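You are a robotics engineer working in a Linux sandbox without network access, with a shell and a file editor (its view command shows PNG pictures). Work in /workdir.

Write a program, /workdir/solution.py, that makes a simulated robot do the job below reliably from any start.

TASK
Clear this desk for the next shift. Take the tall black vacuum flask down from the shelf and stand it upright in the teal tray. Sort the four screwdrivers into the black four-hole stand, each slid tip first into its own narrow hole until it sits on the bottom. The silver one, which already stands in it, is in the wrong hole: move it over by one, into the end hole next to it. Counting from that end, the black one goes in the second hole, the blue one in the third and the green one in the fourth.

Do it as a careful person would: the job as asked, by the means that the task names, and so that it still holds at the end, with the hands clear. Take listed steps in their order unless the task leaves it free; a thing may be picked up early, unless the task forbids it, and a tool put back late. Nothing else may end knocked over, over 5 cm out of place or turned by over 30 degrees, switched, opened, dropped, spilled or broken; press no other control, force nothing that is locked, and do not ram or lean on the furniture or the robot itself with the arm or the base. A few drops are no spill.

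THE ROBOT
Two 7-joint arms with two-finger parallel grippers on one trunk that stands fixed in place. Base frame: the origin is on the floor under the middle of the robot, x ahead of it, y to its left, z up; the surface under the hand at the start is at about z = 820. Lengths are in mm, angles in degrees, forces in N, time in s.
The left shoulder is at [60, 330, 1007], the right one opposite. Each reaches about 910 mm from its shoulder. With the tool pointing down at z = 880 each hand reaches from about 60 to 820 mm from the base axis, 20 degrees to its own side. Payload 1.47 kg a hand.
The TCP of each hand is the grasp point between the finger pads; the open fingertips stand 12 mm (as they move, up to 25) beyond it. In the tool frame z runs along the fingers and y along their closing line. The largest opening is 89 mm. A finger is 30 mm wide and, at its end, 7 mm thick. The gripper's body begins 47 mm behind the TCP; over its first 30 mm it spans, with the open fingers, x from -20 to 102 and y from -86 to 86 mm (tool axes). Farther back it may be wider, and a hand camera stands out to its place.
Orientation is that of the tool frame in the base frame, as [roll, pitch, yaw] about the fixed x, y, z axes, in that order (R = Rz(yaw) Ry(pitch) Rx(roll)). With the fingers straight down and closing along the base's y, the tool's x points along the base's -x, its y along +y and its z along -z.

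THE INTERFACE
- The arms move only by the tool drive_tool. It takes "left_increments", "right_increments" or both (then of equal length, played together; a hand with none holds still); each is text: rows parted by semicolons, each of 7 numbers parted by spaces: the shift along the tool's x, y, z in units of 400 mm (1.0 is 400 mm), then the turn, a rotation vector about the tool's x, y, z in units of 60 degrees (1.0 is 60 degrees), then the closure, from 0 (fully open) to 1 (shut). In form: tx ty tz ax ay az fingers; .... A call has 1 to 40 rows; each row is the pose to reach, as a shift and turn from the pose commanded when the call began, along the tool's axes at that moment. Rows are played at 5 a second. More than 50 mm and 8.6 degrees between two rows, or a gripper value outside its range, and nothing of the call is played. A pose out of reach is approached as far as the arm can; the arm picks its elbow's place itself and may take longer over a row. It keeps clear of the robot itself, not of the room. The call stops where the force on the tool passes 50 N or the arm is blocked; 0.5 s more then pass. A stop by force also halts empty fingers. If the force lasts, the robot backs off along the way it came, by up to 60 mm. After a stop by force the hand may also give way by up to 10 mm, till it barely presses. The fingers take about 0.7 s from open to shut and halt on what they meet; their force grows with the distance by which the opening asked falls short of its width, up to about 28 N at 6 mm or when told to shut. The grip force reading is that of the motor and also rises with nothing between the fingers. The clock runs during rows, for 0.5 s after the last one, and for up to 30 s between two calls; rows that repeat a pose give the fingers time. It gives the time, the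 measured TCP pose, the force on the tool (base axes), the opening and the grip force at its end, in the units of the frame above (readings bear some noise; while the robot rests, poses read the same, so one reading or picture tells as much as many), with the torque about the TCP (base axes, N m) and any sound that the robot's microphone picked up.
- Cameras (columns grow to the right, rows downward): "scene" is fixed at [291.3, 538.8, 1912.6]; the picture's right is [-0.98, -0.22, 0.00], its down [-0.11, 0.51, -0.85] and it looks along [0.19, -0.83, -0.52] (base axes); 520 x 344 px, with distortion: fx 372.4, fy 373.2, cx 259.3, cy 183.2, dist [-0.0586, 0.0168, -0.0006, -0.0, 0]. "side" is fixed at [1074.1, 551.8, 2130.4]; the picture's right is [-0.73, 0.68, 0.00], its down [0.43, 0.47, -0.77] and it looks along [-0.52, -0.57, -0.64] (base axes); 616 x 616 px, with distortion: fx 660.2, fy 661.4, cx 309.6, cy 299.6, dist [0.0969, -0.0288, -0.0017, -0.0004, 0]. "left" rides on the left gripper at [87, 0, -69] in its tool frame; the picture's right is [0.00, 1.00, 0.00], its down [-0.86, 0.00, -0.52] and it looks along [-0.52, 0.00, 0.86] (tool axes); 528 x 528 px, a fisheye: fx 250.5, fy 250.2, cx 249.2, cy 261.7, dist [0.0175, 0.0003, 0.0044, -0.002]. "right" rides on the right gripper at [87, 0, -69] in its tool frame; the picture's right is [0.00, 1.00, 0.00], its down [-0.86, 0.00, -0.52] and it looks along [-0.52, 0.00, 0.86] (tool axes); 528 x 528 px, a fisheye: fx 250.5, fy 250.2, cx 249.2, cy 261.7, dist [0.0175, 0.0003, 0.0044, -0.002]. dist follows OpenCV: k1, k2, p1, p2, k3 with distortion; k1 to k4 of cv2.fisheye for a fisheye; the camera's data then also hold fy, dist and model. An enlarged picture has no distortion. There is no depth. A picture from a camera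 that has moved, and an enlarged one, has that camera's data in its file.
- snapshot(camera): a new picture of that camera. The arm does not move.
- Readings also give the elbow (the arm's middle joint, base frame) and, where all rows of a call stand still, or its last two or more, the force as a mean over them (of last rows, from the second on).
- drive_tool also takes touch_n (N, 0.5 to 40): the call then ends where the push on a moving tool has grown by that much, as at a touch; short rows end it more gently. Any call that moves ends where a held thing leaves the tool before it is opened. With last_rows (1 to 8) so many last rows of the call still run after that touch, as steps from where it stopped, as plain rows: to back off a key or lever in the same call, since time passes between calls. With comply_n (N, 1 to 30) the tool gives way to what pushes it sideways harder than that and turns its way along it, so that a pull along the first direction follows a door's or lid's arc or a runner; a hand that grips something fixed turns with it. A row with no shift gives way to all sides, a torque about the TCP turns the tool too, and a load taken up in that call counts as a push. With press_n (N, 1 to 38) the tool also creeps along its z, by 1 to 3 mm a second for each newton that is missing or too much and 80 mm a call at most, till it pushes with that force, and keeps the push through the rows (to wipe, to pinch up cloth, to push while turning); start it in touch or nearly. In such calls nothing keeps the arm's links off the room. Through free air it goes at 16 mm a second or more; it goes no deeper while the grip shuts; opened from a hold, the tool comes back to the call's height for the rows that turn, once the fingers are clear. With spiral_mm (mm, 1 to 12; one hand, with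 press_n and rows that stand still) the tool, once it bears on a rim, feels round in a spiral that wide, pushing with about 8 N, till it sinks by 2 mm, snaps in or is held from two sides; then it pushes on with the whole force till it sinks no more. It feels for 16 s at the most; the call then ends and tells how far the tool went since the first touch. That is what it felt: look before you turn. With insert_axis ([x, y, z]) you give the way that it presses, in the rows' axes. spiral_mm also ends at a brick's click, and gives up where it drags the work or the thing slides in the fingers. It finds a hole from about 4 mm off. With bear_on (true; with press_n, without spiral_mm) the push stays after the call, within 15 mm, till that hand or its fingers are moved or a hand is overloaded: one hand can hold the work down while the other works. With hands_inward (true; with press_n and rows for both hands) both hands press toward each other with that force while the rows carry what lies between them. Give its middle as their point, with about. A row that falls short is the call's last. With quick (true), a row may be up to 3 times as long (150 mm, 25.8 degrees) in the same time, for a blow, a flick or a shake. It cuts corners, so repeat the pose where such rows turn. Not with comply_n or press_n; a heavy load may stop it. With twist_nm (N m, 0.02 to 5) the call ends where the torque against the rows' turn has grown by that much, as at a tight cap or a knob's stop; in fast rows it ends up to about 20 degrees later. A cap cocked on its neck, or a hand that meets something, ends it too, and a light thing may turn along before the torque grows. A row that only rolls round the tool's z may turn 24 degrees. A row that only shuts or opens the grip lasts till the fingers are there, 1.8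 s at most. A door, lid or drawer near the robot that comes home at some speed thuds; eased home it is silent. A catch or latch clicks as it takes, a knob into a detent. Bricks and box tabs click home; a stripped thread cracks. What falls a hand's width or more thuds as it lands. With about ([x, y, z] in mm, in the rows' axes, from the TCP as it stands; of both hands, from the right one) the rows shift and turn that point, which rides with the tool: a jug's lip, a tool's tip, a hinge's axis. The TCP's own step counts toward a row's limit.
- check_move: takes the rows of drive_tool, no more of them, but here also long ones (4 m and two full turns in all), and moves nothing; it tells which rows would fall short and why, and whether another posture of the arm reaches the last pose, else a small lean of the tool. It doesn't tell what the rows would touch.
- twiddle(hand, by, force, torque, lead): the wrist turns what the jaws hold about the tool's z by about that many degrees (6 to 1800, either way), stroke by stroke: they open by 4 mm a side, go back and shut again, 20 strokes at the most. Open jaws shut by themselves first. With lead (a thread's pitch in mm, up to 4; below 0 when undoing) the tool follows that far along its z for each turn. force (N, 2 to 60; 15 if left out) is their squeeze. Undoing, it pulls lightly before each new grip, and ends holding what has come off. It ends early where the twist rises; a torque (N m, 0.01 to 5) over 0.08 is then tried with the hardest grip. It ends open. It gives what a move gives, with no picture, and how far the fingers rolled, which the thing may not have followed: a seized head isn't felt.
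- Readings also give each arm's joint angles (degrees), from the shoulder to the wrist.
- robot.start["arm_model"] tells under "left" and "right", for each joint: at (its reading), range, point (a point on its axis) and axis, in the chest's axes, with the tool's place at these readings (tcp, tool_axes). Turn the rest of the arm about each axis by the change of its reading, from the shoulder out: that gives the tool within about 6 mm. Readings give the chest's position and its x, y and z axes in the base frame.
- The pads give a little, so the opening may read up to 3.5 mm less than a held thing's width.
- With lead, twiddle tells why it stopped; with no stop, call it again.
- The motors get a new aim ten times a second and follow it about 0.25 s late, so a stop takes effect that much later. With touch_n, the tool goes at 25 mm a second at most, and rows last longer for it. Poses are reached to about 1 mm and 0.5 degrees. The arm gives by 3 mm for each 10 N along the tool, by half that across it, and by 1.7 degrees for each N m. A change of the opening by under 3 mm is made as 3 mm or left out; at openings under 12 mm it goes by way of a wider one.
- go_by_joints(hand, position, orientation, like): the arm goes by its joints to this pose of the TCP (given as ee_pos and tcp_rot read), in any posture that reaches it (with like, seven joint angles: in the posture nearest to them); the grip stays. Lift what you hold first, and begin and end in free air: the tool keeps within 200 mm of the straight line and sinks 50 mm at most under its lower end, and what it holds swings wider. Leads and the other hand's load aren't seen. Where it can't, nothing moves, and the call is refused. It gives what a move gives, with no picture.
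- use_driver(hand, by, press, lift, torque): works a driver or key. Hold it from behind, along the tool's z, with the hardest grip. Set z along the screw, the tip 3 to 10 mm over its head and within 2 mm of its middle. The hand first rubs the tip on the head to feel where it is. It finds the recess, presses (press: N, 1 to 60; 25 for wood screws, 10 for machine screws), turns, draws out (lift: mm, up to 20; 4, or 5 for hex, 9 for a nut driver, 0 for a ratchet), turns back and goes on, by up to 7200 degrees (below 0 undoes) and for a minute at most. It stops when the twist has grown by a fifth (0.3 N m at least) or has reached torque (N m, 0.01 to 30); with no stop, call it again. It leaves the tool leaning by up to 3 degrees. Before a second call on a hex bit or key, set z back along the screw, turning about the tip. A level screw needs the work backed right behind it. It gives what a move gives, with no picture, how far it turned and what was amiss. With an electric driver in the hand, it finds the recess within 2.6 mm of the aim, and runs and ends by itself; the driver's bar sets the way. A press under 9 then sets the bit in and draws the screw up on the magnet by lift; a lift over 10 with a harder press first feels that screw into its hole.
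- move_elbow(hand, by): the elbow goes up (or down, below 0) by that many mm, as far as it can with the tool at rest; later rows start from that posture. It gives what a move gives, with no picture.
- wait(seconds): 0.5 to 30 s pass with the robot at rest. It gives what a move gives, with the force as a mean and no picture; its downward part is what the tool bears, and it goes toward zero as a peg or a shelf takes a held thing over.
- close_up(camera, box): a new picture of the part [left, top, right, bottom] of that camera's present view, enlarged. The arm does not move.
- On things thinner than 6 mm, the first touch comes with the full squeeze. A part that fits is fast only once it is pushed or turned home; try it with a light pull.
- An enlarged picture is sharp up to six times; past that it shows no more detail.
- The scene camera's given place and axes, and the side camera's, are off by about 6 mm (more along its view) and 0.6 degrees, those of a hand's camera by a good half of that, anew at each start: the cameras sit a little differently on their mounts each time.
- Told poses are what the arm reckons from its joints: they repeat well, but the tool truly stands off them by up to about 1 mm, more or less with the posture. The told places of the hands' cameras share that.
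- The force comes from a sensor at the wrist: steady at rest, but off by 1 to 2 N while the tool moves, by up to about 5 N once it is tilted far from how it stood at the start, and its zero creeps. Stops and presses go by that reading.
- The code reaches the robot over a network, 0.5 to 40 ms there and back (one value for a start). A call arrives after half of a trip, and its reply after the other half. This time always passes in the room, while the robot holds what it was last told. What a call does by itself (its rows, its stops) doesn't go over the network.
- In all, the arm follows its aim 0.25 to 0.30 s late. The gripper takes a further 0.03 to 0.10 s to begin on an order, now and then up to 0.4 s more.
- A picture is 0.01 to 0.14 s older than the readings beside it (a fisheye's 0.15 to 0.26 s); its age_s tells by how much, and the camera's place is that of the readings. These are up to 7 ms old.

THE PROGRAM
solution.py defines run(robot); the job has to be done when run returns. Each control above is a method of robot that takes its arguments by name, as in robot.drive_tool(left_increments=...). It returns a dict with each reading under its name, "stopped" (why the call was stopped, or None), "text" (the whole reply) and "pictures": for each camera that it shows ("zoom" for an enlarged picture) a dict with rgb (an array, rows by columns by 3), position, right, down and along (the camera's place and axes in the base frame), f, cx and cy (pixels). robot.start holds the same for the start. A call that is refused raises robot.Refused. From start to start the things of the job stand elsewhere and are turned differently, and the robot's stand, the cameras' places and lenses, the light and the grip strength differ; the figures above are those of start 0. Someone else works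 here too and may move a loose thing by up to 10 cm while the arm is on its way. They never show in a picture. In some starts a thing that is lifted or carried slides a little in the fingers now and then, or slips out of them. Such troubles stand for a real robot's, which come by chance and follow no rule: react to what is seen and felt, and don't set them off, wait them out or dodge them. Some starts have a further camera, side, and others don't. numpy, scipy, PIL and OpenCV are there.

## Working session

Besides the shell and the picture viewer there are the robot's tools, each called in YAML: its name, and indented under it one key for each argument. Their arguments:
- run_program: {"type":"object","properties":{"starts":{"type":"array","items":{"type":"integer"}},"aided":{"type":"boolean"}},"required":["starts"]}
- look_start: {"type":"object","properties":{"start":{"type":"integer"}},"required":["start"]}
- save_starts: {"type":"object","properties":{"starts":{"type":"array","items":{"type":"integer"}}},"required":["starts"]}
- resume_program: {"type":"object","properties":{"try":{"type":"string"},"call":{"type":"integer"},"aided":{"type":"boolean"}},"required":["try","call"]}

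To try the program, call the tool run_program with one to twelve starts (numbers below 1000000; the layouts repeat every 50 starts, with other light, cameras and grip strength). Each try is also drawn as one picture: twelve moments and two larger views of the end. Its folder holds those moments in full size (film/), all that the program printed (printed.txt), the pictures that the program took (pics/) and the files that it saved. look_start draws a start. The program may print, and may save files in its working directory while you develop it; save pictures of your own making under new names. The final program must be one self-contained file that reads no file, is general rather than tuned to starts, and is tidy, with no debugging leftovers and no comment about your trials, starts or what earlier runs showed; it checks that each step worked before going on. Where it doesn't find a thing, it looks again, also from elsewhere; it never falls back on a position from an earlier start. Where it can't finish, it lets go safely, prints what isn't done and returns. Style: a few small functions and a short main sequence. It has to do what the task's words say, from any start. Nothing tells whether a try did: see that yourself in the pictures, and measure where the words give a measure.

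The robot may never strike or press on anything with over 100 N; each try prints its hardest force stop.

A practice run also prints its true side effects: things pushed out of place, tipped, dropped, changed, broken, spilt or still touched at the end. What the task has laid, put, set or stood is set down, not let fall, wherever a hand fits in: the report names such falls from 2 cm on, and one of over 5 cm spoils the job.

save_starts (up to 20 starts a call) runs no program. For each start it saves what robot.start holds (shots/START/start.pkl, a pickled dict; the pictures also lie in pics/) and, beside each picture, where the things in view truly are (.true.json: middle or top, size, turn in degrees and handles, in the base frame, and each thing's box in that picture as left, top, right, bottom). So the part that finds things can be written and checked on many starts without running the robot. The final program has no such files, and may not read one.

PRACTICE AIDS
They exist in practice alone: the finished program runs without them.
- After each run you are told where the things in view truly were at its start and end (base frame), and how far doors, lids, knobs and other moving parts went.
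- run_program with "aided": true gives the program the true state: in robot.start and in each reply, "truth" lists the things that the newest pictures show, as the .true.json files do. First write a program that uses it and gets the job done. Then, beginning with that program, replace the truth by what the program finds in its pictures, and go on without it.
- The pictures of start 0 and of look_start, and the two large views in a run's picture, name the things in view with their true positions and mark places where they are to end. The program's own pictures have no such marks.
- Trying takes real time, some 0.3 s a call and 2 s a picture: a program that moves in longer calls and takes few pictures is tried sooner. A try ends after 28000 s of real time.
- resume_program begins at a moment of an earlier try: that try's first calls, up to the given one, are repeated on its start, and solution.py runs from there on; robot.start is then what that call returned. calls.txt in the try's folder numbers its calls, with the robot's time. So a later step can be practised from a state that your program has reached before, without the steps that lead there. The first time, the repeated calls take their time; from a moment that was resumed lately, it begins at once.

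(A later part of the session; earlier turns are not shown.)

View /workdir/runs/030_start46/film.png

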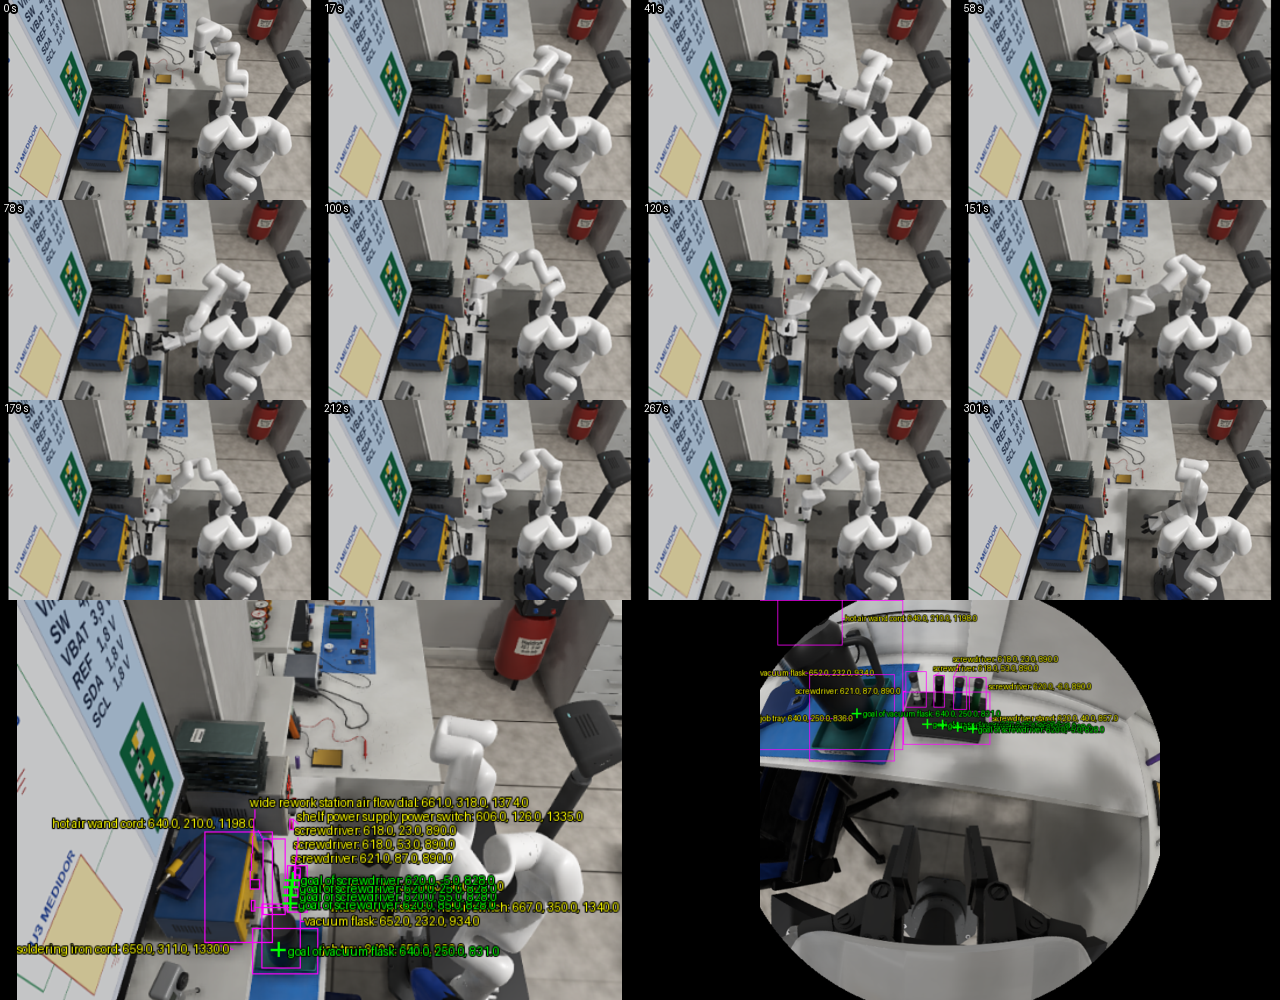

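```bash
cd /workdir && ls && wc -l src/*.py && cat src/a_head.py src/b_arm.py
```

```text
dev.py
devlib.py
e1.py
ends.py
fake.py
final_v5.py
lg.sh
log.txt
meas.py
mk.sh
mont.py
o1.txt
o2.txt
pics
pv.py
runs
shots
show.py
solution.py
src
src_old1
src_v2
src_v3
src_v4
src_v5
start0
t1.py
t10.py
t11.py
t12.py
t13.py
t14.py
t15.py
t16.py
t17.py
t18.py
t19.py
t2.py
t20.py
t21.py
t22.py
t23.py
t24.py
t25.py
t26.py
t27.py
t28.py
t29.py
t3.py
t30.py
t31.py
t4.py
t5.py
t6.py
t7.py
t8.py
t9.py
t_carry.py
t_ins.py
tab.py
v
  284 src/a_head.py
  252 src/b_arm.py
  158 src/c_eye.py
  119 src/d_find.py
  344 src/e_steps.py
  129 src/x_aided.py
   50 src/x_dist.py
   30 src/x_probe.py
  107 src/x_spy.py
   77 src/x_var.py
 1550 total
"""Clears the desk: the flask goes from the shelf into the tray, the screwdrivers into their stand.

All work is done in the desk frame (mm, degrees): the origin is on the floor under the desk's front
edge, level with the right end of the blue mat; x points to the wall, y to the left, z up.
"""
import contextlib
import copy
import itertools
import warnings
from collections import namedtuple

import cv2
import numpy as np
from scipy.spatial.transform import Rotation

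warnings.filterwarnings("ignore", "Gimbal lock")
RNG = np.random.default_rng(0)
UP = np.array([0.0, 0.0, 1.0])

# The workplace. Furniture and equipment to keep clear of are boxes (low corner, high corner).
DESK_Z, MAT_Z, SHELF_Z, WALL_X = 820.0, 824.0, 1310.0, 260.0
MAT_MIDDLE, MAT_SIZE = np.array([169.0, 258.0, MAT_Z]), (300.0, 520.0)
DESK_MIDDLE, WORK_MIDDLE = np.array([120.0, -100.0, DESK_Z]), np.array([120.0, -280.0, 1000.0])
STATION_MIDDLE, STATION_SIZE = np.array([163.0, 174.0, 1375.0]), (100.0, 225.0)
FURNITURE = [
    ((0, -650, 700), (500, 2000, DESK_Z)),          # desk
    ((-450, -2500, 0), (500, -640, DESK_Z)),        # side desk
    ((-250, -2500, DESK_Z), (500, -670, 1000)),     # things on the side desk
    ((150, -650, 1278), (500, 2000, SHELF_Z)),      # shelf
    ((170, -2500, 1290), (500, -720, 1420)),        # side shelf
    ((WALL_X, -605, 0), (500, -105, 2500)),         # pillar
    ((238, -605, DESK_Z), (500, -105, 850)),        # skirting
    ((240, -190, DESK_Z), (500, -105, 1280)),       # post
    ((165, -200, 1130), (500, -150, 1280)),         # shelf bracket
    ((238, -600, 1010), (500, -490, 1125)),         # wall switch
    ((246, -180, 1365), (500, -150, 2500)),         # cable duct
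    ((400, -2500, 0), (500, 2000, 2500)),           # wall
    ((80, -122, 1305), (500, 5, 1640)),             # power supply and the bags on it
    ((110, 5, 1190), (500, 2000, 1480)),            # rework station and its short cord
    ((122, 25, 1050), (145, 105, 1310)),            # its long cord
    ((-10, 290, DESK_Z), (500, 2000, 1290)),        # microscope
    ((-410, 200, 0), (-190, 800, 1080)),            # chair back
    ((-430, 260, 1080), (-190, 800, 1420)),         # headrest
    ((-410, 190, 0), (0, 800, 760)),                # seat
]

# The things of the job.
FLASK_R, FLASK_H, BAR_AT, BAR_R, BAR_GRIP = 50.0, 212.0, 85.3, 7.4, 128.0
TRAY_SIZE, TRAY_FLOOR, TRAY_RIM = (200.0, 130.0), 828.0, 849.0
STAND_SIZE, STAND_TOP, HOLE_FLOOR, HOLE_PITCH = (50.0, 130.0), 895.0, 828.0, 30.0
DRIVER_LEN, DRIVER_R, DRIVER_GRIP, LIFT = 124.0, 6.1, 103.0, 92.0
DRIVER_ORDER = ("silver", "black", "blue", "green")
BOUNDS = {"flask": ((-50, -50, 0), (93, 50, FLASK_H)), "tray": ((-100, -65, 0), (100, 65, 25)),
          "stand": ((-25, -65, 0), (25, 65, 75)), **{name: ((-6, -6, 0), (6, 6, DRIVER_LEN)) for name in DRIVER_ORDER}}

# The robot.
FULL_OPENING, WIDE_OPENING, NARROW_OPENING = 88.8, 38.0, 29.0
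CAMERA = np.array([87.0, 0.0, -69.0])
STILL = np.tile(np.eye(4), (4, 1, 1))
AMPLE, SCANT = 40.0, 8.0        # slack that is enough, and the least that will do

# Choices, the preferred first. A view is (point, bearing, slope, distance, the fingers' dip); a relay is a place
# (x, y, the fingers' heading) on the desk where one arm leaves the flask for the other; a swing is the fingers'
# heading across the stand.
DESK_VIEW = (8, 47, 330, 44)
LOOKOUTS = [((110, -200, 860), 40, 55, 340, 35), ((110, -400, 830), 0, 65, 320, 45), ((130, 30, 860), 40, 50, 340, 35)]
RELAYS = [(100, -450, -15), (70, -430, -20), (130, -420, -15), (70, -500, -25)]
SWINGS = (85, 75, 65, 50, 100, 0, 20, -20, -85)


class Trouble(Exception):
    """A step did not work out."""


# ---------------------------------------------------------------- geometry

def turn(axis, degrees):
    return Rotation.from_euler(axis, degrees, degrees=True).as_matrix()


def pose(rotation, position):
    frame = np.eye(4)
    frame[:3, :3], frame[:3, 3] = rotation, position
    return frame


def flat(x, y, yaw, z=0.0):
    """The frame of something that stands level at (x, y, z), turned by yaw."""
    return pose(turn("z", yaw), (x, y, z))


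def shifted(frame, offset):
    return pose(frame[:3, :3], frame[:3, 3] + offset)


def backed(frame, distance):
    """The tool pose drawn back along its own fingers."""
    return shifted(frame, -distance * frame[:3, 2])


def apply(frame, points):
    return np.asarray(points, float) @ frame[:3, :3].T + frame[:3, 3]


def mismatch(first, second, points):
    """How far apart two frames put these points, at the most."""
    return np.linalg.norm(apply(first, points) - apply(second, points), axis=1).max()


def heading(yaw, dip=0.0):
    """Tool axes with the fingers pointing along yaw and dipping by dip, the camera on top."""
    return turn("z", yaw) @ turn("y", dip) @ np.array([[0, 0, 1], [0, -1, 0], [1, 0, 0]], float)


def viewpoint(point, bearing, slope, distance, dip):
    """The tool pose in which the hand's camera looks at the point along that bearing, down that slope."""
    axes = heading(bearing, dip)
    return pose(axes, point - distance * heading(bearing, slope)[:, 2] - axes @ CAMERA)


def yaw_of(frame):
    return np.degrees(np.arctan2(frame[1, 0], frame[0, 0]))


def unit(vectors):
    return vectors / np.linalg.norm(vectors, axis=-1, keepdims=True)


def grid(*axes):
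    return np.array(list(itertools.product(*axes)), float)


def in_rows(poses, step=40.0, swing=7.0):
    """Straight lines through the poses, cut into rows of at most step mm and swing degrees."""
    rows = [poses[0]]
    for a, b in zip(poses, poses[1:]):
        twist = Rotation.from_matrix(a[:3, :3].T @ b[:3, :3]).as_rotvec()
        shift = b[:3, 3] - a[:3, 3]
        count = int(max(np.linalg.norm(shift) / step, np.degrees(np.linalg.norm(twist)) / swing)) + 1
        for part in np.arange(1, count + 1) / count:
            rotation = a[:3, :3] @ Rotation.from_rotvec(twist * part).as_matrix()
            rows.append(pose(rotation, a[:3, 3] + shift * part))
    return np.array(rows)


def climb(score, guesses, spread, rounds=10, count=120):
    """The parameters that score best: from the best guess on, by ever finer random tries."""
    guesses = np.atleast_2d(np.asarray(guesses, float))
    scores = score(guesses)
    best, top = guesses[scores.argmax()], scores.max()
    for level in range(rounds):
        tries = best + RNG.normal(size=(count, len(best))) * np.multiply(spread, 0.7 ** level)
        scores = score(tries)
        if scores.max() > top:
            best, top = tries[scores.argmax()], scores.max()
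    return best


# ---------------------------------------------------------------- keeping clear

def block(frame, low, high):
    """An obstacle: the box between two corners, given in that frame."""
    low, high = np.array(low, float), np.array(high, float)
    return frame @ pose(np.eye(3), (low + high) / 2), (high - low) / 2


def gaps(centres, radii, blocks):
    """The least distance between each set of balls (..., ball, 3) and the obstacles."""
    least = np.full(centres.shape[:-2], np.inf)
    for frame, half in blocks:
        beyond = np.abs((centres - frame[:3, 3]) @ frame[:3, :3]) - half
        outside = np.maximum(beyond, 0)
        distance = np.sqrt(np.einsum("...i,...i", outside, outside)) + np.minimum(beyond.max(-1), 0)
        least = np.minimum(least, (distance - radii).min(-1))
    return least


def hand_balls(opening):
    """Balls (x, y, z, radius) in the tool frame that cover the gripper at this opening."""
    half, tip = opening / 2, fingertip(opening)
    balls = [(95, 0, -78, 24), (58, 0, -108, 14), (-32, 0, -88, 26), (-32, 0, -110, 26), (0, 0, -150, 46)]
    for side in (-1, 1):
        balls += [(x, side * (half + 3.5), tip - 4, 4) for x in (-11, 11)]
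        balls += [(0, side * (half + 6), tip - 32, 16), (0, side * (42 + 0.4 * opening), -46 - 0.2 * opening, 12),
                  (0, side * 30, -60, 25), (0, side * 20, -105, 34)]
    return np.array(balls, float)


def fingertip(opening):
    """How far beyond the TCP the fingertips stand."""
    return np.sqrt(55.0 ** 2 - (opening / 2 - 8.9) ** 2) - 30.0


def placed(frames, balls):
    """The centres of balls that ride with each of the frames."""
    return np.einsum("...ij,bj->...bi", frames[..., :3, :3], balls[:, :3]) + frames[..., None, :3, 3]


class Chain:
    """One arm's kinematics in the desk frame, for many postures at a time."""

    def __init__(self, start, hand, to_desk):
        model = start["arm_model"][hand]
        chest = to_desk @ pose(np.array(start["chest axes"]).T, start["chest position"])
        self.zero, (self.low, self.high) = np.array(model["at"]), np.array(model["range"]).T
        self.points = apply(chest, model["point"])
        self.axes = unit(np.array(model["axis"]) @ chest[:3, :3].T)
        self.tool = chest @ pose(np.array(model["tool_axes"]).T, model["tcp"])
        self.trunk = [block(chest, (-110, -440, -400), (170, 440, -260)),      # plate
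                      block(chest, (-110, -55, -400), (20, 55, 800)),          # mast
                      block(chest, (-150, -90, 480), (110, 90, 800))]          # head

    def forward(self, postures):
        """The tool's frames, a point on each joint's axis, and those axes."""
        link = np.broadcast_to(np.eye(4), (len(postures), 4, 4))
        points, axes = [], []
        for point, axis, angle in zip(self.points, self.axes, np.radians(postures - self.zero).T):
            points.append(link[:, :3, :3] @ point + link[:, :3, 3])
            axes.append(link[:, :3, :3] @ axis)
            cross, joint = np.cross(np.eye(3), axis), np.tile(np.eye(4), (len(postures), 1, 1))
            joint[:, :3, :3] += np.multiply.outer(np.sin(angle), cross)
            joint[:, :3, :3] += np.multiply.outer(1 - np.cos(angle), cross @ cross)
            joint[:, :3, 3] = point - joint[:, :3, :3] @ point
            link = link @ joint
        return link @ self.tool, np.stack(points, 1), np.stack(axes, 1)

    def solve(self, target, postures, steps):
        """Moves the postures to the pose by the least joint motion, as the robot does; gives the miss too."""
        for _ in range(steps):
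            tools, points, axes = self.forward(postures)
            twist = Rotation.from_matrix(target[:3, :3] @ tools[:, :3, :3].transpose(0, 2, 1)).as_rotvec()
            error = np.hstack([target[:3, 3] - tools[:, :3, 3], 200 * twist])
            jacobian = np.concatenate([np.cross(axes, tools[:, None, :3, 3] - points), 200 * axes], 2)
            weights = np.linalg.solve(jacobian.transpose(0, 2, 1) @ jacobian + 50 * np.eye(6), error[..., None])
            change = np.degrees(jacobian @ weights)[..., 0]
            change /= np.maximum(1, np.abs(change).max(1, keepdims=True) / 25)
            postures = np.clip(postures + change, self.low, self.high)
        return postures, np.linalg.norm(error, axis=1)

    def link_balls(self, postures):
        """The tool's frames, and the centres and radii of balls that cover the links, shoulder first."""
        tools, points, axes = self.forward(postures)
        shoulder, elbow, wrist = points[:, 1], points[:, 3], points[:, 4]
        bend = wrist + axes[:, 4] * np.sum((elbow - wrist) * axes[:, 4], 1, keepdims=True)
        balls = [(shoulder - 180 * UP, 65), (shoulder - 90 * UP, 65), (shoulder, 85),
                 ((shoulder + points[:, 2]) / 2, 70), (elbow, 95), (bend, 62),
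                 ((2 * bend + wrist) / 3, 60), ((bend + 2 * wrist) / 3, 60),
                 (wrist + 35 * axes[:, 5], 50), (wrist - 35 * axes[:, 5], 50),
                 (tools[:, :3, 3] - 243 * tools[:, :3, 2], 48), (tools[:, :3, 3] - 195 * tools[:, :3, 2], 43)]
        return tools, np.stack([c for c, _ in balls], 1), np.array([r for _, r in balls], float)

    def slack(self, postures, blocks, hand, with_hand=False):
        """How much room (in mm or the like) each posture leaves to the obstacles, itself and its limits."""
        tools, centres, radii = self.link_balls(postures)
        centres, radii = np.concatenate([centres, placed(tools, hand)], 1), np.concatenate([radii, hand[:, 3]])
        moving = slice(3, None if with_hand else 12)
        room = gaps(centres[:, moving], radii[moving], blocks)
        trunk = gaps(centres[:, 3:], radii[3:], self.trunk) - 15
        apart = np.linalg.norm(centres[:, :4, None] - centres[:, None, 8:], axis=-1) - radii[:4, None] - radii[8:]
        limits = np.minimum(postures - self.low, self.high - postures).min(1)
        stretch = postures[:, 3] - 25
        return np.min([room, trunk, apart.min((1, 2)), 2 * limits - 4, 2 * stretch], 0)

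    def follow(self, postures, rows):
        """What becomes of the postures at each of the rows, and the slack left by the pace of the joints."""
        way, ease = [], np.full(len(postures), np.inf)
        for row in rows:
            reached, miss = self.solve(row, postures, 4)
            ease = np.minimum(ease, np.where(miss < 2, 100 - 3 * np.abs(reached - postures).max(1), -100))
            postures = reached
            way.append(reached)
        return np.concatenate(way), ease

    def trace(self, postures, rows, blocks, hand):
        """The least slack on the way when the rows are driven from each of the postures."""
        way, ease = self.follow(postures, rows)
        return np.minimum(ease, self.slack(way, blocks, hand).reshape(len(rows), -1).min(0))

    def postures_at(self, target, near):
        """Many postures that put the tool at the pose."""
        seeds = np.vstack([near + RNG.normal(size=(30, 7)) * np.linspace(0, 50, 30)[:, None],
                           RNG.uniform(self.low, self.high, (330, 7))])
        postures, miss = self.solve(target, np.clip(seeds, self.low, self.high), 30)
        return postures[miss < 1]


# ---------------------------------------------------------------- the robot

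class Cell:
    """The robot at the desk, with what it has seen there."""

    def __init__(self, robot):
        self.robot, self.reply = robot, robot.start
        self.to_desk = np.eye(4)
        self.arms = [Arm(self, "right"), Arm(self, "left")]
        self.things, self.holes, self.view = {}, [None] * 4, None
        self.undone = ["flask", *DRIVER_ORDER]

    def place_desk(self, desk):
        """From now on everything is reckoned in that frame; the arm nearer to the work comes first."""
        self.to_desk = np.linalg.inv(desk) @ self.to_desk
        for arm in self.arms:
            arm.chain = Chain(self.robot.start, arm.hand, self.to_desk)
        self.arms.sort(key=lambda arm: np.linalg.norm(arm.chain.points[1] - WORK_MIDDLE))

    def obstacles(self, without=()):
        """The furniture, and the things where they were last seen."""
        return ([block(np.eye(4), *corners) for corners in FURNITURE]
                + [block(frame, *BOUNDS[name]) for name, frame in self.things.items() if name not in without])

    def room(self, way, balls, without=()):
        """How near balls that ride along the way come to any obstacle."""
        return gaps(placed(in_rows(way), balls), balls[:, 3], self.obstacles(without)).min()

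    def assign(self, options, way_of, without=()):
        """An arm and an option whose way it can drive, or None."""
        plans = ((arm, arm.choose(options, way_of, without)) for arm in self.arms)
        return next((plan for plan in plans if plan[1]), None)

    def look_at(self, point, bearing, slope, distance, dip, opening=NARROW_OPENING):
        """A hand's view of the point from about that bearing, slope and distance."""
        changes = sorted(grid((0, 15, -15, 30, -30, 45, -45), (0, 10, 20), (0, -50, 50)),
                         key=lambda change: np.abs(change) @ (1, 2, 0.3))
        ways = ([viewpoint(point, bearing + swing, slope + steeper, distance + farther, dip + steeper)]
                for swing, steeper, farther in changes)
        plan = self.assign([way for way in ways if self.room(way, hand_balls(opening)) > 30], lambda way: way)
        if not plan:
            raise Trouble("no hand has a place to look from")
        arm, way = plan
        arm.grip(opening)
        arm.travel(way)
        return arm.look()


class Arm:
    """One arm with its gripper and camera. It works while the other one rests where it began."""

    def __init__(self, cell, hand):
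        self.cell, self.hand, self.chain = cell, hand, None
        self.home, self.opening = self.joints(), FULL_OPENING
        self.trail = []                                 # the way it has come with what it holds
        self.camera_error = Found(np.zeros(3), 0.5)
        self.view_of(cell.robot.start["pictures"][hand])

    def read(self, name):
        return np.array(self.cell.reply[f"{self.hand}_{name}"])

    def joints(self):
        return self.read("joint angles")

    def width(self):
        return float(self.read("grip_width"))

    def tool(self):
        rotation = Rotation.from_euler("xyz", self.read("tcp_rot"), degrees=True).as_matrix()
        return self.cell.to_desk @ pose(rotation, self.read("ee_pos"))

    def fellow(self):
        return next(arm for arm in self.cell.arms if arm is not self)

    def obstacles(self, without=()):
        tools, centres, radii = self.fellow().chain.link_balls(self.fellow().home[None])
        return [*self.cell.obstacles(without), block(tools[0], (-55, -86, -150), (120, 86, 25)),
                *(block(np.eye(4), centre - radius, centre + radius) for centre, radius in zip(centres[0], radii))]

    # Looking

    def view_of(self, picture):
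        """The view from the hand's camera; wide open fingertips show how far it sits from its told place."""
        view, tool = View(picture, self.cell.to_desk), self.tool()
        if self.width() > FULL_OPENING - 1:
            seen = find_fingertips(view, tool)
            if seen.score > self.camera_error.score:
                self.camera_error = Found((tool - seen.frame)[:3, 3] @ tool[:3, :3], seen.score)
        view.frame = shifted(view.frame, tool[:3, :3] @ self.camera_error.frame)
        return view.ignoring(gripper_boxes(tool, self.width()))

    def look(self):
        return self.view_of(self.cell.robot.snapshot(camera=self.hand)["pictures"][self.hand])

    # Moving in straight lines

    def play(self, steps, **options):
        """One call of rows, given as poses in the present tool frame; tells why it was stopped, if it was."""
        turns = Rotation.from_matrix(steps[:, :3, :3]).as_rotvec(degrees=True)
        closure = np.full(len(steps), 1 - self.opening / FULL_OPENING)
        rows = np.column_stack([steps[:, :3, 3] / 400, turns / 60, closure])
        options[f"{self.hand}_increments"] = "; ".join(" ".join(f"{value:.5f}" for value in row) for row in rows)
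        self.cell.reply = self.cell.robot.drive_tool(**options)
        if self.trail and self.width() < 5:
            self.trail = []
            raise Trouble(f"the {self.hand} hand lost what it held")
        return self.cell.reply["stopped"]

    def drive(self, *poses, step=35.0, **options):
        """Moves the tool through the poses; tells why it was stopped, if it was."""
        rows = in_rows([self.tool(), *poses, poses[-1]], step)[1:]
        for part in np.split(rows, range(40, len(rows), 40)):
            stopped = self.play(np.linalg.inv(self.tool()) @ part, **options)
            if self.trail:
                self.trail += list(part[:np.abs(part - self.tool()).sum((1, 2)).argmin() + 1])
            if stopped:
                return stopped
        return None

    def move(self, *poses, step=35.0):
        """As drive, through what should be free air."""
        postures, _ = self.chain.follow(self.joints()[None], in_rows([self.tool(), *poses]))
        _, centres, radii = self.chain.link_balls(postures)
        if gaps(centres[:, 3:], radii[3:], self.obstacles(self.cell.things)).min() < -8:
            raise Trouble(f"the {self.hand} arm has no room for its next move")
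        stopped = self.drive(*poses, step=step)
        if stopped or np.linalg.norm((self.tool() - poses[-1])[:3, 3]) > 8:
            raise Trouble(f"the {self.hand} arm fell short of its aim: {stopped or 'out of reach'}")

    def height_over(self, aim):
        return (self.tool() - aim)[2, 3]

    # Gripping

    def grip(self, opening):
        if opening != self.opening:
            self.opening = opening
            self.play(STILL)

    def seize(self, thickness):
        """Shuts the fingers on something that thick."""
        self.grip(0)
        if abs(self.width() - thickness) > 4:
            raise Trouble(f"the {self.hand} hand shut to {self.width():.0f} mm, not to {thickness:.0f}")
        self.trail = [self.tool()]

    def release(self):
        """Opens and draws back; from a handle, a little lower and level, so as not to hook it."""
        at_handle, self.trail = self.width() > BAR_R + DRIVER_R + 0.8, []
        self.grip(NARROW_OPENING)
        here, back = self.tool(), -self.tool()[:3, 2]
        if at_handle and abs(back[2]) < 0.35:
            here, back = shifted(here, -14 * UP), unit(back * (1, 1, 0))
        self.drive(here, shifted(here, 75 * back), step=12)

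    def let_go(self):
        """Takes what the hand holds back the way it came, sets it down there and lets go."""
        if self.trail:
            way_back = [tool for tool in self.trail[::-1] if np.linalg.norm((tool - self.trail[0])[:3, 3]) > 20]
            way_down = [shifted(self.trail[0], height * UP) for height in (20, -10)]
            self.drive(*way_back, way_down[0])
            self.drive(way_down[1], step=4, touch_n=4)
        if self.opening == 0:
            self.release()

    # Planning

    def rate(self, way, blocks):
        """The postures from which the way can be driven, best first, and the slack that each leaves."""
        now = self.joints()
        postures = self.chain.postures_at(way[0], now)
        if not len(postures) or len(way) > 1 and not len(self.chain.postures_at(way[-2], now)):
            return postures[:0], np.zeros(0)
        slack = self.chain.trace(postures, in_rows(way), blocks, hand_balls(self.width()))
        slack = np.where(np.abs(postures[:, None] - postures).max(2) < 10, slack, np.inf).min(1)
        order = np.argsort(0.04 * np.linalg.norm(postures - now, axis=1) - np.minimum(slack, AMPLE))
        return postures[order], slack[order]

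    def choose(self, options, way_of, without=()):
        """The first option whose way leaves ample slack, else the best; None if none can be driven."""
        blocks, best, top = self.obstacles(without), None, SCANT
        for option in options:
            slack = self.rate(way_of(option), blocks)[1].max(initial=0)
            if slack > top:
                best, top = option, slack
            if top >= 2 * SCANT:
                break
        return best

    def route(self, goal):
        """Postures that lead clear of everything from the present one to the goal, or None."""
        now, blocks, balls = self.joints(), self.obstacles(), hand_balls(self.width())
        ends = self.chain.slack(np.array([now, goal]), blocks, balls, True)

        def shortfall(vias, count, margin):
            knots = np.concatenate([np.tile(now, (len(vias), 1)), vias, np.tile(goal, (len(vias), 1))], 1)
            blend = np.maximum(1 - np.abs(np.linspace(0, 3, count)[:, None] - np.arange(4)), 0)
            way = blend @ knots.reshape(-1, 4, 7)
            slack = self.chain.slack(way.reshape(-1, 7), blocks, balls, True).reshape(len(vias), -1)
            from_ends = np.stack([np.abs(way - end).max(2) for end in (now, goal)], 2)
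            return np.maximum(np.minimum(margin, (ends - 4 + from_ends).min(2)) - slack, 0), way

        def score(vias):
            lack, way = shortfall(vias, 28, AMPLE)
            return -(lack ** 2).mean(1) - 0.05 * np.linalg.norm(np.diff(way, axis=1), axis=2).sum(1)

        straight = np.concatenate([(2 * now + goal) / 3, (now + 2 * goal) / 3])
        if not shortfall(straight[None], 100, AMPLE - 10)[0].any():
            return [goal]
        for spread in (25, 50, 70):
            guesses = straight + np.tile(RNG.normal(size=(200, 7)), 2) * spread * RNG.uniform(size=(200, 1))
            vias = climb(score, guesses, spread * 0.6, rounds=9, count=60)
            if not shortfall(vias[None], 150, AMPLE - 20)[0].any():
                return [vias[:7], vias[7:], goal]
        return None

    def hop_to(self, goal):
        """Goes by the joints to the posture, in hops too short to stray from a clear route; False if there is none."""
        knots = self.route(goal)
        for a, b in zip([self.joints()] + (knots or []), knots or []):
            for posture in np.linspace(a, b, int(np.abs(b - a).max() / 16) + 2)[1:]:
                tool = np.linalg.inv(self.cell.to_desk) @ self.chain.forward(posture[None])[0][0]
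                angles = Rotation.from_matrix(tool[:3, :3]).as_euler("xyz", degrees=True)
                try:
                    self.cell.reply = self.cell.robot.go_by_joints(hand=self.hand, position=tool[:3, 3].tolist(),
                                                                   orientation=angles.tolist(), like=posture.tolist())
                except self.cell.robot.Refused:
                    return False
                if self.cell.reply["stopped"]:
                    raise Trouble(f"the {self.hand} arm was stopped on its way: {self.cell.reply['stopped']}")
                if np.abs(self.joints() - posture).max() > 25:
                    return False
        return bool(knots)

    def rest(self):
        if np.abs(self.joints() - self.home).max() > 15 and not any(self.hop_to(self.home) for _ in range(3)):
            raise Trouble(f"the {self.hand} arm found no route out of the way")

    def travel(self, way, without=()):
        """Goes to the way's first pose, in a posture from which the rest of it can be driven."""
        self.fellow().rest()
        blocks, balls = self.obstacles(without), hand_balls(self.width())
        postures, slack = self.rate(way, blocks)
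        postures = postures[slack > 0]
        for _ in range(6):
            arrived = len(postures) and self.hop_to(postures[0])
            if arrived and self.chain.trace(self.joints()[None], in_rows(way), blocks, balls) > 0:
                return self.move(way[0])
            postures = postures[np.abs(postures - postures[:1]).max(1) > 25]
        raise Trouble(f"the {self.hand} arm found no clear route")
```

```bash
cd /workdir && cat src/e_steps.py
```

```text
# ---------------------------------------------------------------- looking the desk over

def title(name):
    return f"{name} screwdriver" if name in DRIVER_ORDER else name


def locate_desk(cell):
    """Finds the desk frame and the flask roughly, in the first pictures or with the hands turned."""
    views = [View(picture, cell.to_desk) for picture in cell.robot.start["pictures"].values()]
    desk = find_desk(views)
    for arm, swing in itertools.product(cell.arms, (60, -120, 60)):
        if desk.score * len(views) < 0.7:
            arm.drive(arm.tool() @ flat(0, 0, swing))
            views.append(arm.look())
            desk = find_desk(views)
    if desk.score * len(views) < 0.7:
        raise Trouble("the desk is nowhere to be seen")
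    cell.place_desk(desk.frame)
    cell.things["flask"] = find_flask([View(p, cell.to_desk) for p in cell.robot.start["pictures"].values()],
                                      SHELF_PLACES, sizes=6).frame


def locate_mat(cell):
    """Sets the desk frame exactly, by a close look at the mat."""
    for bearing in (35, 60, 10):
        mat = find_mat([cell.look_at(MAT_MIDDLE - (60, 250, 0), bearing, 70, 430, 55, FULL_OPENING)])
        if mat.score > 0.4:
            return cell.place_desk(mat.frame)
    raise Trouble("the mat is nowhere to be seen")


def search(cell, name, finder, least):
    """Finds the thing in the last view of the desk, or else looks for it from elsewhere."""
    for lookout in (None, *LOOKOUTS):
        if lookout:
            cell.view = cell.look_at(*lookout)
        found = finder(cell.view)
        if found.score > least:
            cell.things[name] = found.frame
            return found.frame
    raise Trouble(f"the {title(name)} is nowhere to be seen")


def read_holes(cell):
    """Notes which screwdriver stands in each hole."""
    for hole in range(4):
        found = find_standing(cell.view, cell.things["stand"], hole)
        name = cell.holes[hole] = colour_of(cell.view, found.frame) if found.score > 0.5 else None
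        if name:
            cell.things[name] = upright(cell.things["stand"], hole)


def survey(cell):
    """Looks the desk over; notes where the things are, and which are not yet where they belong."""
    last = cell.things.get("stand")
    cell.view = cell.look_at((DESK_MIDDLE if last is None else last[:3, 3]) + 70 * UP, *DESK_VIEW)
    tray = search(cell, "tray", find_tray, 0.35)
    flask = find_flask([cell.view], tray @ places(range(-56, 57, 4), range(-20, 21, 4), TRAY_FLOOR - MAT_Z, [0]))
    in_tray = cell.things["flask"][2, 3] < TRAY_RIM and flask.score > 0.3
    stand = search(cell, "stand", lambda view: find_stand(view, last), 0.5)
    read_holes(cell)
    if last is None and cell.holes[2] == "silver":
        cell.things["stand"] = stand @ flat(0, 0, 180)
        read_holes(cell)
    cell.things = {name: frame for name, frame in cell.things.items() if name not in DRIVER_ORDER or name in cell.holes}
    for name in DRIVER_ORDER[::-1]:
        found = name not in cell.holes and find_lying(cell.view, name, cell.things)
        if found and found.score > 0.55:
            cell.things[name] = found.frame
    cell.undone = [] if in_tray else ["flask"]
    cell.undone += [name for name, seen in zip(DRIVER_ORDER, cell.holes) if name != seen]


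# ---------------------------------------------------------------- the flask

Carry = namedtuple("Carry", "flask hold goal")      # the flask's frame, the tool in that frame, the flask's goal


def locate_flask(cell):
    """Looks at the flask from three sides: where it was last seen, or else wherever it may stand."""
    last = cell.things["flask"][:3, 3]
    for x, y, z in (last, (195, -300, SHELF_Z), (195, -480, SHELF_Z), (120, -400, DESK_Z), (130, 105, MAT_Z)):
        slope = 10 if z > TRAY_RIM else 35
        guesses = SHELF_PLACES if z > TRAY_RIM else places(range(0, 330, 4), range(-600, 290, 4), z, [0])
        views = [cell.look_at((x, y, z + 110), bearing, slope, 310, max(slope - 20, 0))
                 for bearing in RNG.uniform(-5, 5) + np.array([30, 5, -20])]
        found = find_flask(views, guesses)
        if found.score > 0.4:
            cell.things["flask"] = found.frame
            return found.frame
    raise Trouble("the flask is nowhere to be seen standing")


def carry_way(carry):
    """From before the handle, out from under all that hangs, down before the goal and onto it, and away."""
    (x, y, z), goal_y = carry.flask[:3, 3], carry.goal[1, 3]
    yaw, goal_yaw, high = yaw_of(carry.flask), yaw_of(carry.goal), max(z + 30, 990)
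    stops = [carry.flask, flat(x, y, yaw, z + 30), flat(20, y, yaw, z + 30), flat(20, y, yaw, high),
             flat(0, (y + goal_y) / 2, (yaw + goal_yaw) / 2, (high + 990) / 2), flat(10, goal_y, goal_yaw, 900),
             shifted(carry.goal, (-22, 0, 38)), carry.goal]
    way = [stop @ carry.hold for stop in stops]
    return [backed(way[0], 90), *way, backed(way[-1], 75)]


def choose_carry(cell, arm, flask, goals):
    """How the arm can take the flask by its handle to one of the goals (x, y, z, the fingers' heading), or None."""
    side, without = np.sign(yaw_of(flask)), ("flask", "tray")
    holds = [backed(pose(heading(-90 * side, dip), (BAR_AT, 0, BAR_GRIP)), 12) for dip in (12, 0, -12)]
    carries = [Carry(flask, hold, flat(x, y, yaw + 90 * side, z)) for hold in holds for x, y, z, yaw in goals]
    return arm.choose((carry for carry in carries
                       if cell.room(carry_way(carry), hand_balls(NARROW_OPENING), without) > 6
                       and cell.room([carry.goal], FLASK_BALLS, without) > 5), carry_way, without)


def plan_carry(cell, flask):
    """An arm and its carry: into the tray, or to a place on the desk from which the other arm gets it there."""
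    x, y, _ = apply(cell.things["tray"], (-10, 0, 0))
    in_tray = [(x, y, TRAY_FLOOR, yaw) for yaw in (20, 5, 30, -15, -35)]
    for arm in cell.arms:
        carry = choose_carry(cell, arm, flask, in_tray)
        if carry:
            return arm, carry
    for arm, (x, y, yaw) in itertools.product(cell.arms, RELAYS):
        carry = choose_carry(cell, arm, flask, [(x, y, DESK_Z, yaw)])
        if carry and choose_carry(cell, arm.fellow(), carry.goal, in_tray):
            return arm, carry
    return None


def rolled(flask, run):
    """The flask's frame once it has rolled that far to the right along the wall."""
    return flat(WALL_X - FLASK_R, flask[1, 3] - run, yaw_of(flask) + np.degrees(run / FLASK_R), flask[2, 3])


def plan_roll(cell, flask):
    """How far the flask has to roll for a hand to get at its handle, also if it should roll a little short."""
    yaw = yaw_of(flask)
    runs = [np.radians(np.sign(yaw) * aim - yaw) * FLASK_R for aim in (102, 112, 92, 122, 82)]
    runs = [run for run in runs if abs(run) > 9 and -555 < flask[1, 3] - run < -172 and flask[2, 3] > TRAY_RIM]
    for short, run in itertools.product((6, 0), runs):
        if all(plan_carry(cell, rolled(flask, part)) for part in {run, run - short * np.sign(run)}):
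            return run
    raise Trouble("no hand can get at the flask's handle")


def roll_flask(cell, flask):
    """Rolls the flask a little way along the wall, which turns its handle to where a hand can take it."""
    x, y, z = flask[:3, 3]
    run, front = np.clip(plan_roll(cell, flask), -35, 35), WALL_X - 2 * FLASK_R
    stops = [(x - 120, 0.5), (x - FLASK_R - 5, 0.5), (front + 8, 0.5), (front, -1.5), (front - 70, -1.5)]
    way = [backed(pose(heading(0, 10), (depth, y + side * run, z + 65)), fingertip(0)) for depth, side in stops]
    plan = cell.assign([way], lambda way: way, ["flask"])
    if not plan:
        raise Trouble("no hand can roll the flask")
    arm, way = plan
    arm.grip(NARROW_OPENING)
    arm.travel(way, ["flask"])
    check_flask(arm, flask)
    arm.grip(0)
    arm.move(way[1], step=20)
    arm.drive(way[2], step=5, touch_n=12)
    arm.drive(shifted(arm.tool(), (0, -2 * run, 0)), step=4, press_n=9)
    arm.drive(backed(arm.tool(), 70), step=20)
    arm.grip(NARROW_OPENING)
    cell.things["flask"] = rolled(flask, run)


def check_flask(arm, flask):
    """A last look from close by; gives the flask's frame more exactly."""
    views = [arm.look()]
    rival = find_flask(views, flask @ places(range(-110, 111, 4), range(-110, 111, 4), 0, [0])).frame
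    here, elsewhere = (fit(views, FLASK_LOOKS, guess, (3, 3, 0, 0, 0, 1), (4, 2, 0.8)) for guess in (flask, rival))
    found = elsewhere if elsewhere.score > here.score + 0.1 else here
    if found.score < 0.25 or mismatch(found.frame, flask, [(0, 0, 0), (BAR_AT, 0, 0)]) > 12:
        raise Trouble("the flask is not where it was")
    return found.frame


def carry_flask(cell, arm, carry):
    """Takes the flask by its handle and stands it on its goal."""
    arm.grip(NARROW_OPENING)
    arm.travel(carry_way(carry), ("flask", "tray"))
    before, grasp, lifted, *across, over, down, _ = carry_way(carry._replace(flask=check_flask(arm, carry.flask)))
    arm.move(before, grasp, step=15)
    arm.seize(2 * BAR_R)
    arm.move(lifted, step=6)
    arm.move(*across, over, step=25)
    touched = arm.drive(shifted(over, -32 * UP), shifted(down, 6 * UP), shifted(down, -8 * UP), step=4, touch_n=5)
    if not touched or arm.height_over(down) > 16:
        raise Trouble("the flask did not come down on its place")
    cell.things["flask"] = arm.tool() @ np.linalg.inv(carry.hold)
    cell.things["flask"][2, 3] = carry.goal[2, 3]
    arm.release()


def move_flask(cell):
    """Carries the flask to the tray, or on its way there; rolls it first if no hand can get at its handle."""
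    flask = locate_flask(cell)
    plan = plan_carry(cell, flask)
    if plan:
        carry_flask(cell, *plan)
    else:
        roll_flask(cell, flask)


# ---------------------------------------------------------------- the screwdrivers

# The screwdriver's frame, the tool in that frame, the stand's frame, the hole, the fingers' heading across the
# stand, and how far the wrist turns first so as to get there the long way round.
Sorting = namedtuple("Sorting", "driver hold stand hole swing spin")


def sorting_way(sorting):
    """From before the screwdriver, up and round, to a view of the stand, over the hole and into it, and away."""
    grasp, seated = sorting.driver @ sorting.hold, upright(sorting.stand, sorting.hole, sorting.swing) @ sorting.hold
    turned = shifted(grasp, (LIFT + abs(sorting.spin) / 2) * UP) @ flat(0, 0, sorting.spin)
    lookout = viewpoint(sorting.stand[:3, 3] + 75 * UP, yaw_of(sorting.stand) + sorting.swing, 65, 290, 45)
    return [backed(grasp, 85), grasp, shifted(grasp, LIFT * UP), turned,
            lookout, shifted(seated, LIFT * UP), seated, backed(seated, 75)]


def has_room(cell, name, sorting):
    """Whether the hand, and the screwdriver in it, stay clear of everything on the way."""
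    way = sorting_way(sorting)
    held = np.column_stack([apply(np.linalg.inv(sorting.hold), grid([0], [0], range(5, 120, 15))), np.full(8, 5)])
    return cell.room(way, hand_balls(NARROW_OPENING), [name]) > -3 and cell.room(way[2:6], held, [name]) > 0


def plan_sorting(cell, name):
    """An arm and how it takes that screwdriver, from the desk or from a wrong hole, to its own hole."""
    stand, hole = cell.things["stand"], DRIVER_ORDER.index(name)
    if cell.holes[hole]:
        raise Trouble(f"the {cell.holes[hole]} screwdriver is in the {name} one's hole")
    if name in cell.holes:
        hold = backed(pose(heading(0, 30), DRIVER_GRIP * UP), 10)
        options = [Sorting(upright(stand, cell.holes.index(name), swing), hold, stand, hole, swing, 0)
                   for swing in SWINGS]
    else:
        driver = search(cell, name, lambda view: find_lying(view, name, cell.things), 0.55)
        hold = backed(pose(heading(0), DRIVER_GRIP * UP), 19.4)
        options = [Sorting(driver, hold, stand, hole, swing, spin) for swing in SWINGS for spin in (0, 120, -120)]
    plan = cell.assign([option for option in options if has_room(cell, name, option)], sorting_way)
    if not plan:
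        raise Trouble(f"no hand can get the {name} screwdriver to its hole")
    return plan


def reach_driver(cell, name):
    """Brings a hand before that screwdriver, anew till a look from there shows it where it was thought to be."""
    for _ in range(3):
        arm, sorting = plan_sorting(cell, name)
        arm.grip(WIDE_OPENING)
        arm.travel(sorting_way(sorting))
        cell.view = arm.look()
        if name in cell.holes:
            stand, score = find_stand(cell.view, sorting.stand)
            if score < 0.3:
                break
            cell.things["stand"], driver = stand, upright(stand, cell.holes.index(name), sorting.swing)
        else:
            driver, score = find_lying(cell.view, name, cell.things)
            if score < 0.55:
                continue
        if mismatch(driver, sorting.driver, [40 * UP, DRIVER_LEN * UP]) < 15:
            return arm, sorting._replace(driver=driver)
    raise Trouble(f"the {name} screwdriver is not where it was")


def slide_in(cell, arm, sorting):
    """Looks at the stand and lowers the held screwdriver into its hole; tells whether it sits on the bottom."""
    arm.move(sorting_way(sorting._replace(stand=cell.things["stand"]))[4], step=25)
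    found = find_stand(arm.look(), cell.things["stand"])
    if found.score < 0.4:
        return False
    cell.things["stand"] = found.frame
    over, seated = sorting_way(sorting._replace(stand=found.frame))[5:7]
    arm.move(over, step=25)
    touched = arm.drive(shifted(seated, -7 * UP), step=5, touch_n=4)
    if touched and arm.height_over(seated) > 15:
        arm.play(STILL, press_n=8, spiral_mm=6, insert_axis=(-UP @ seated[:3, :3]).tolist())
    if touched and -5.5 < arm.height_over(seated) < 20:
        return True
    arm.drive(shifted(arm.tool(), -arm.height_over(over) * UP), step=15)
    return False


def sort_driver(cell, name):
    """Takes that screwdriver by its handle and slides it tip first into its hole."""
    arm, sorting = reach_driver(cell, name)
    before, grasp, lifted, turned = sorting_way(sorting)[:4]
    arm.grip(NARROW_OPENING)
    arm.move(before, grasp, step=15)
    arm.seize(2 * DRIVER_R)
    arm.move(lifted, turned, step=15)
    if not any(slide_in(cell, arm, sorting) for _ in range(3)):
        raise Trouble(f"the {name} screwdriver did not go into its hole")
    cell.things[name] = upright(cell.things["stand"], sorting.hole)
    arm.release()


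# ---------------------------------------------------------------- the job

def attempt(cell, step, *arguments):
    """Does the step and tells whether it worked; if it did not, says why and frees the hands."""
    try:
        step(cell, *arguments)
        return True
    except (Trouble, cell.robot.Refused) as trouble:
        print(f"Trouble: {trouble}.")
    for arm in cell.arms:
        with contextlib.suppress(Trouble, cell.robot.Refused):
            arm.let_go()
    return False


def insist(cell, step):
    """Repeats a step without which nothing can go on."""
    if not any(attempt(cell, step) for _ in range(3)):
        raise Trouble("the job cannot go on")


def put_away(cell, name, tries, step, *arguments):
    """Repeats the step till a look over the desk shows that thing where it belongs."""
    for _ in range(tries):
        if name in cell.undone:
            attempt(cell, step, *arguments)
            insist(cell, survey)


def run(robot):
    cell = Cell(robot)
    with contextlib.suppress(Trouble):
        for step in (locate_desk, locate_mat, survey):
            insist(cell, step)
        for _ in range(2):
            put_away(cell, "flask", 12, move_flask)
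            for name in DRIVER_ORDER:
                put_away(cell, name, 3, sort_driver, name)
    if cell.undone:
        print(f"Not done: {', '.join(map(title, cell.undone))}.")
    else:
        print("Done: the flask stands in the tray and the screwdrivers are sorted.")
```

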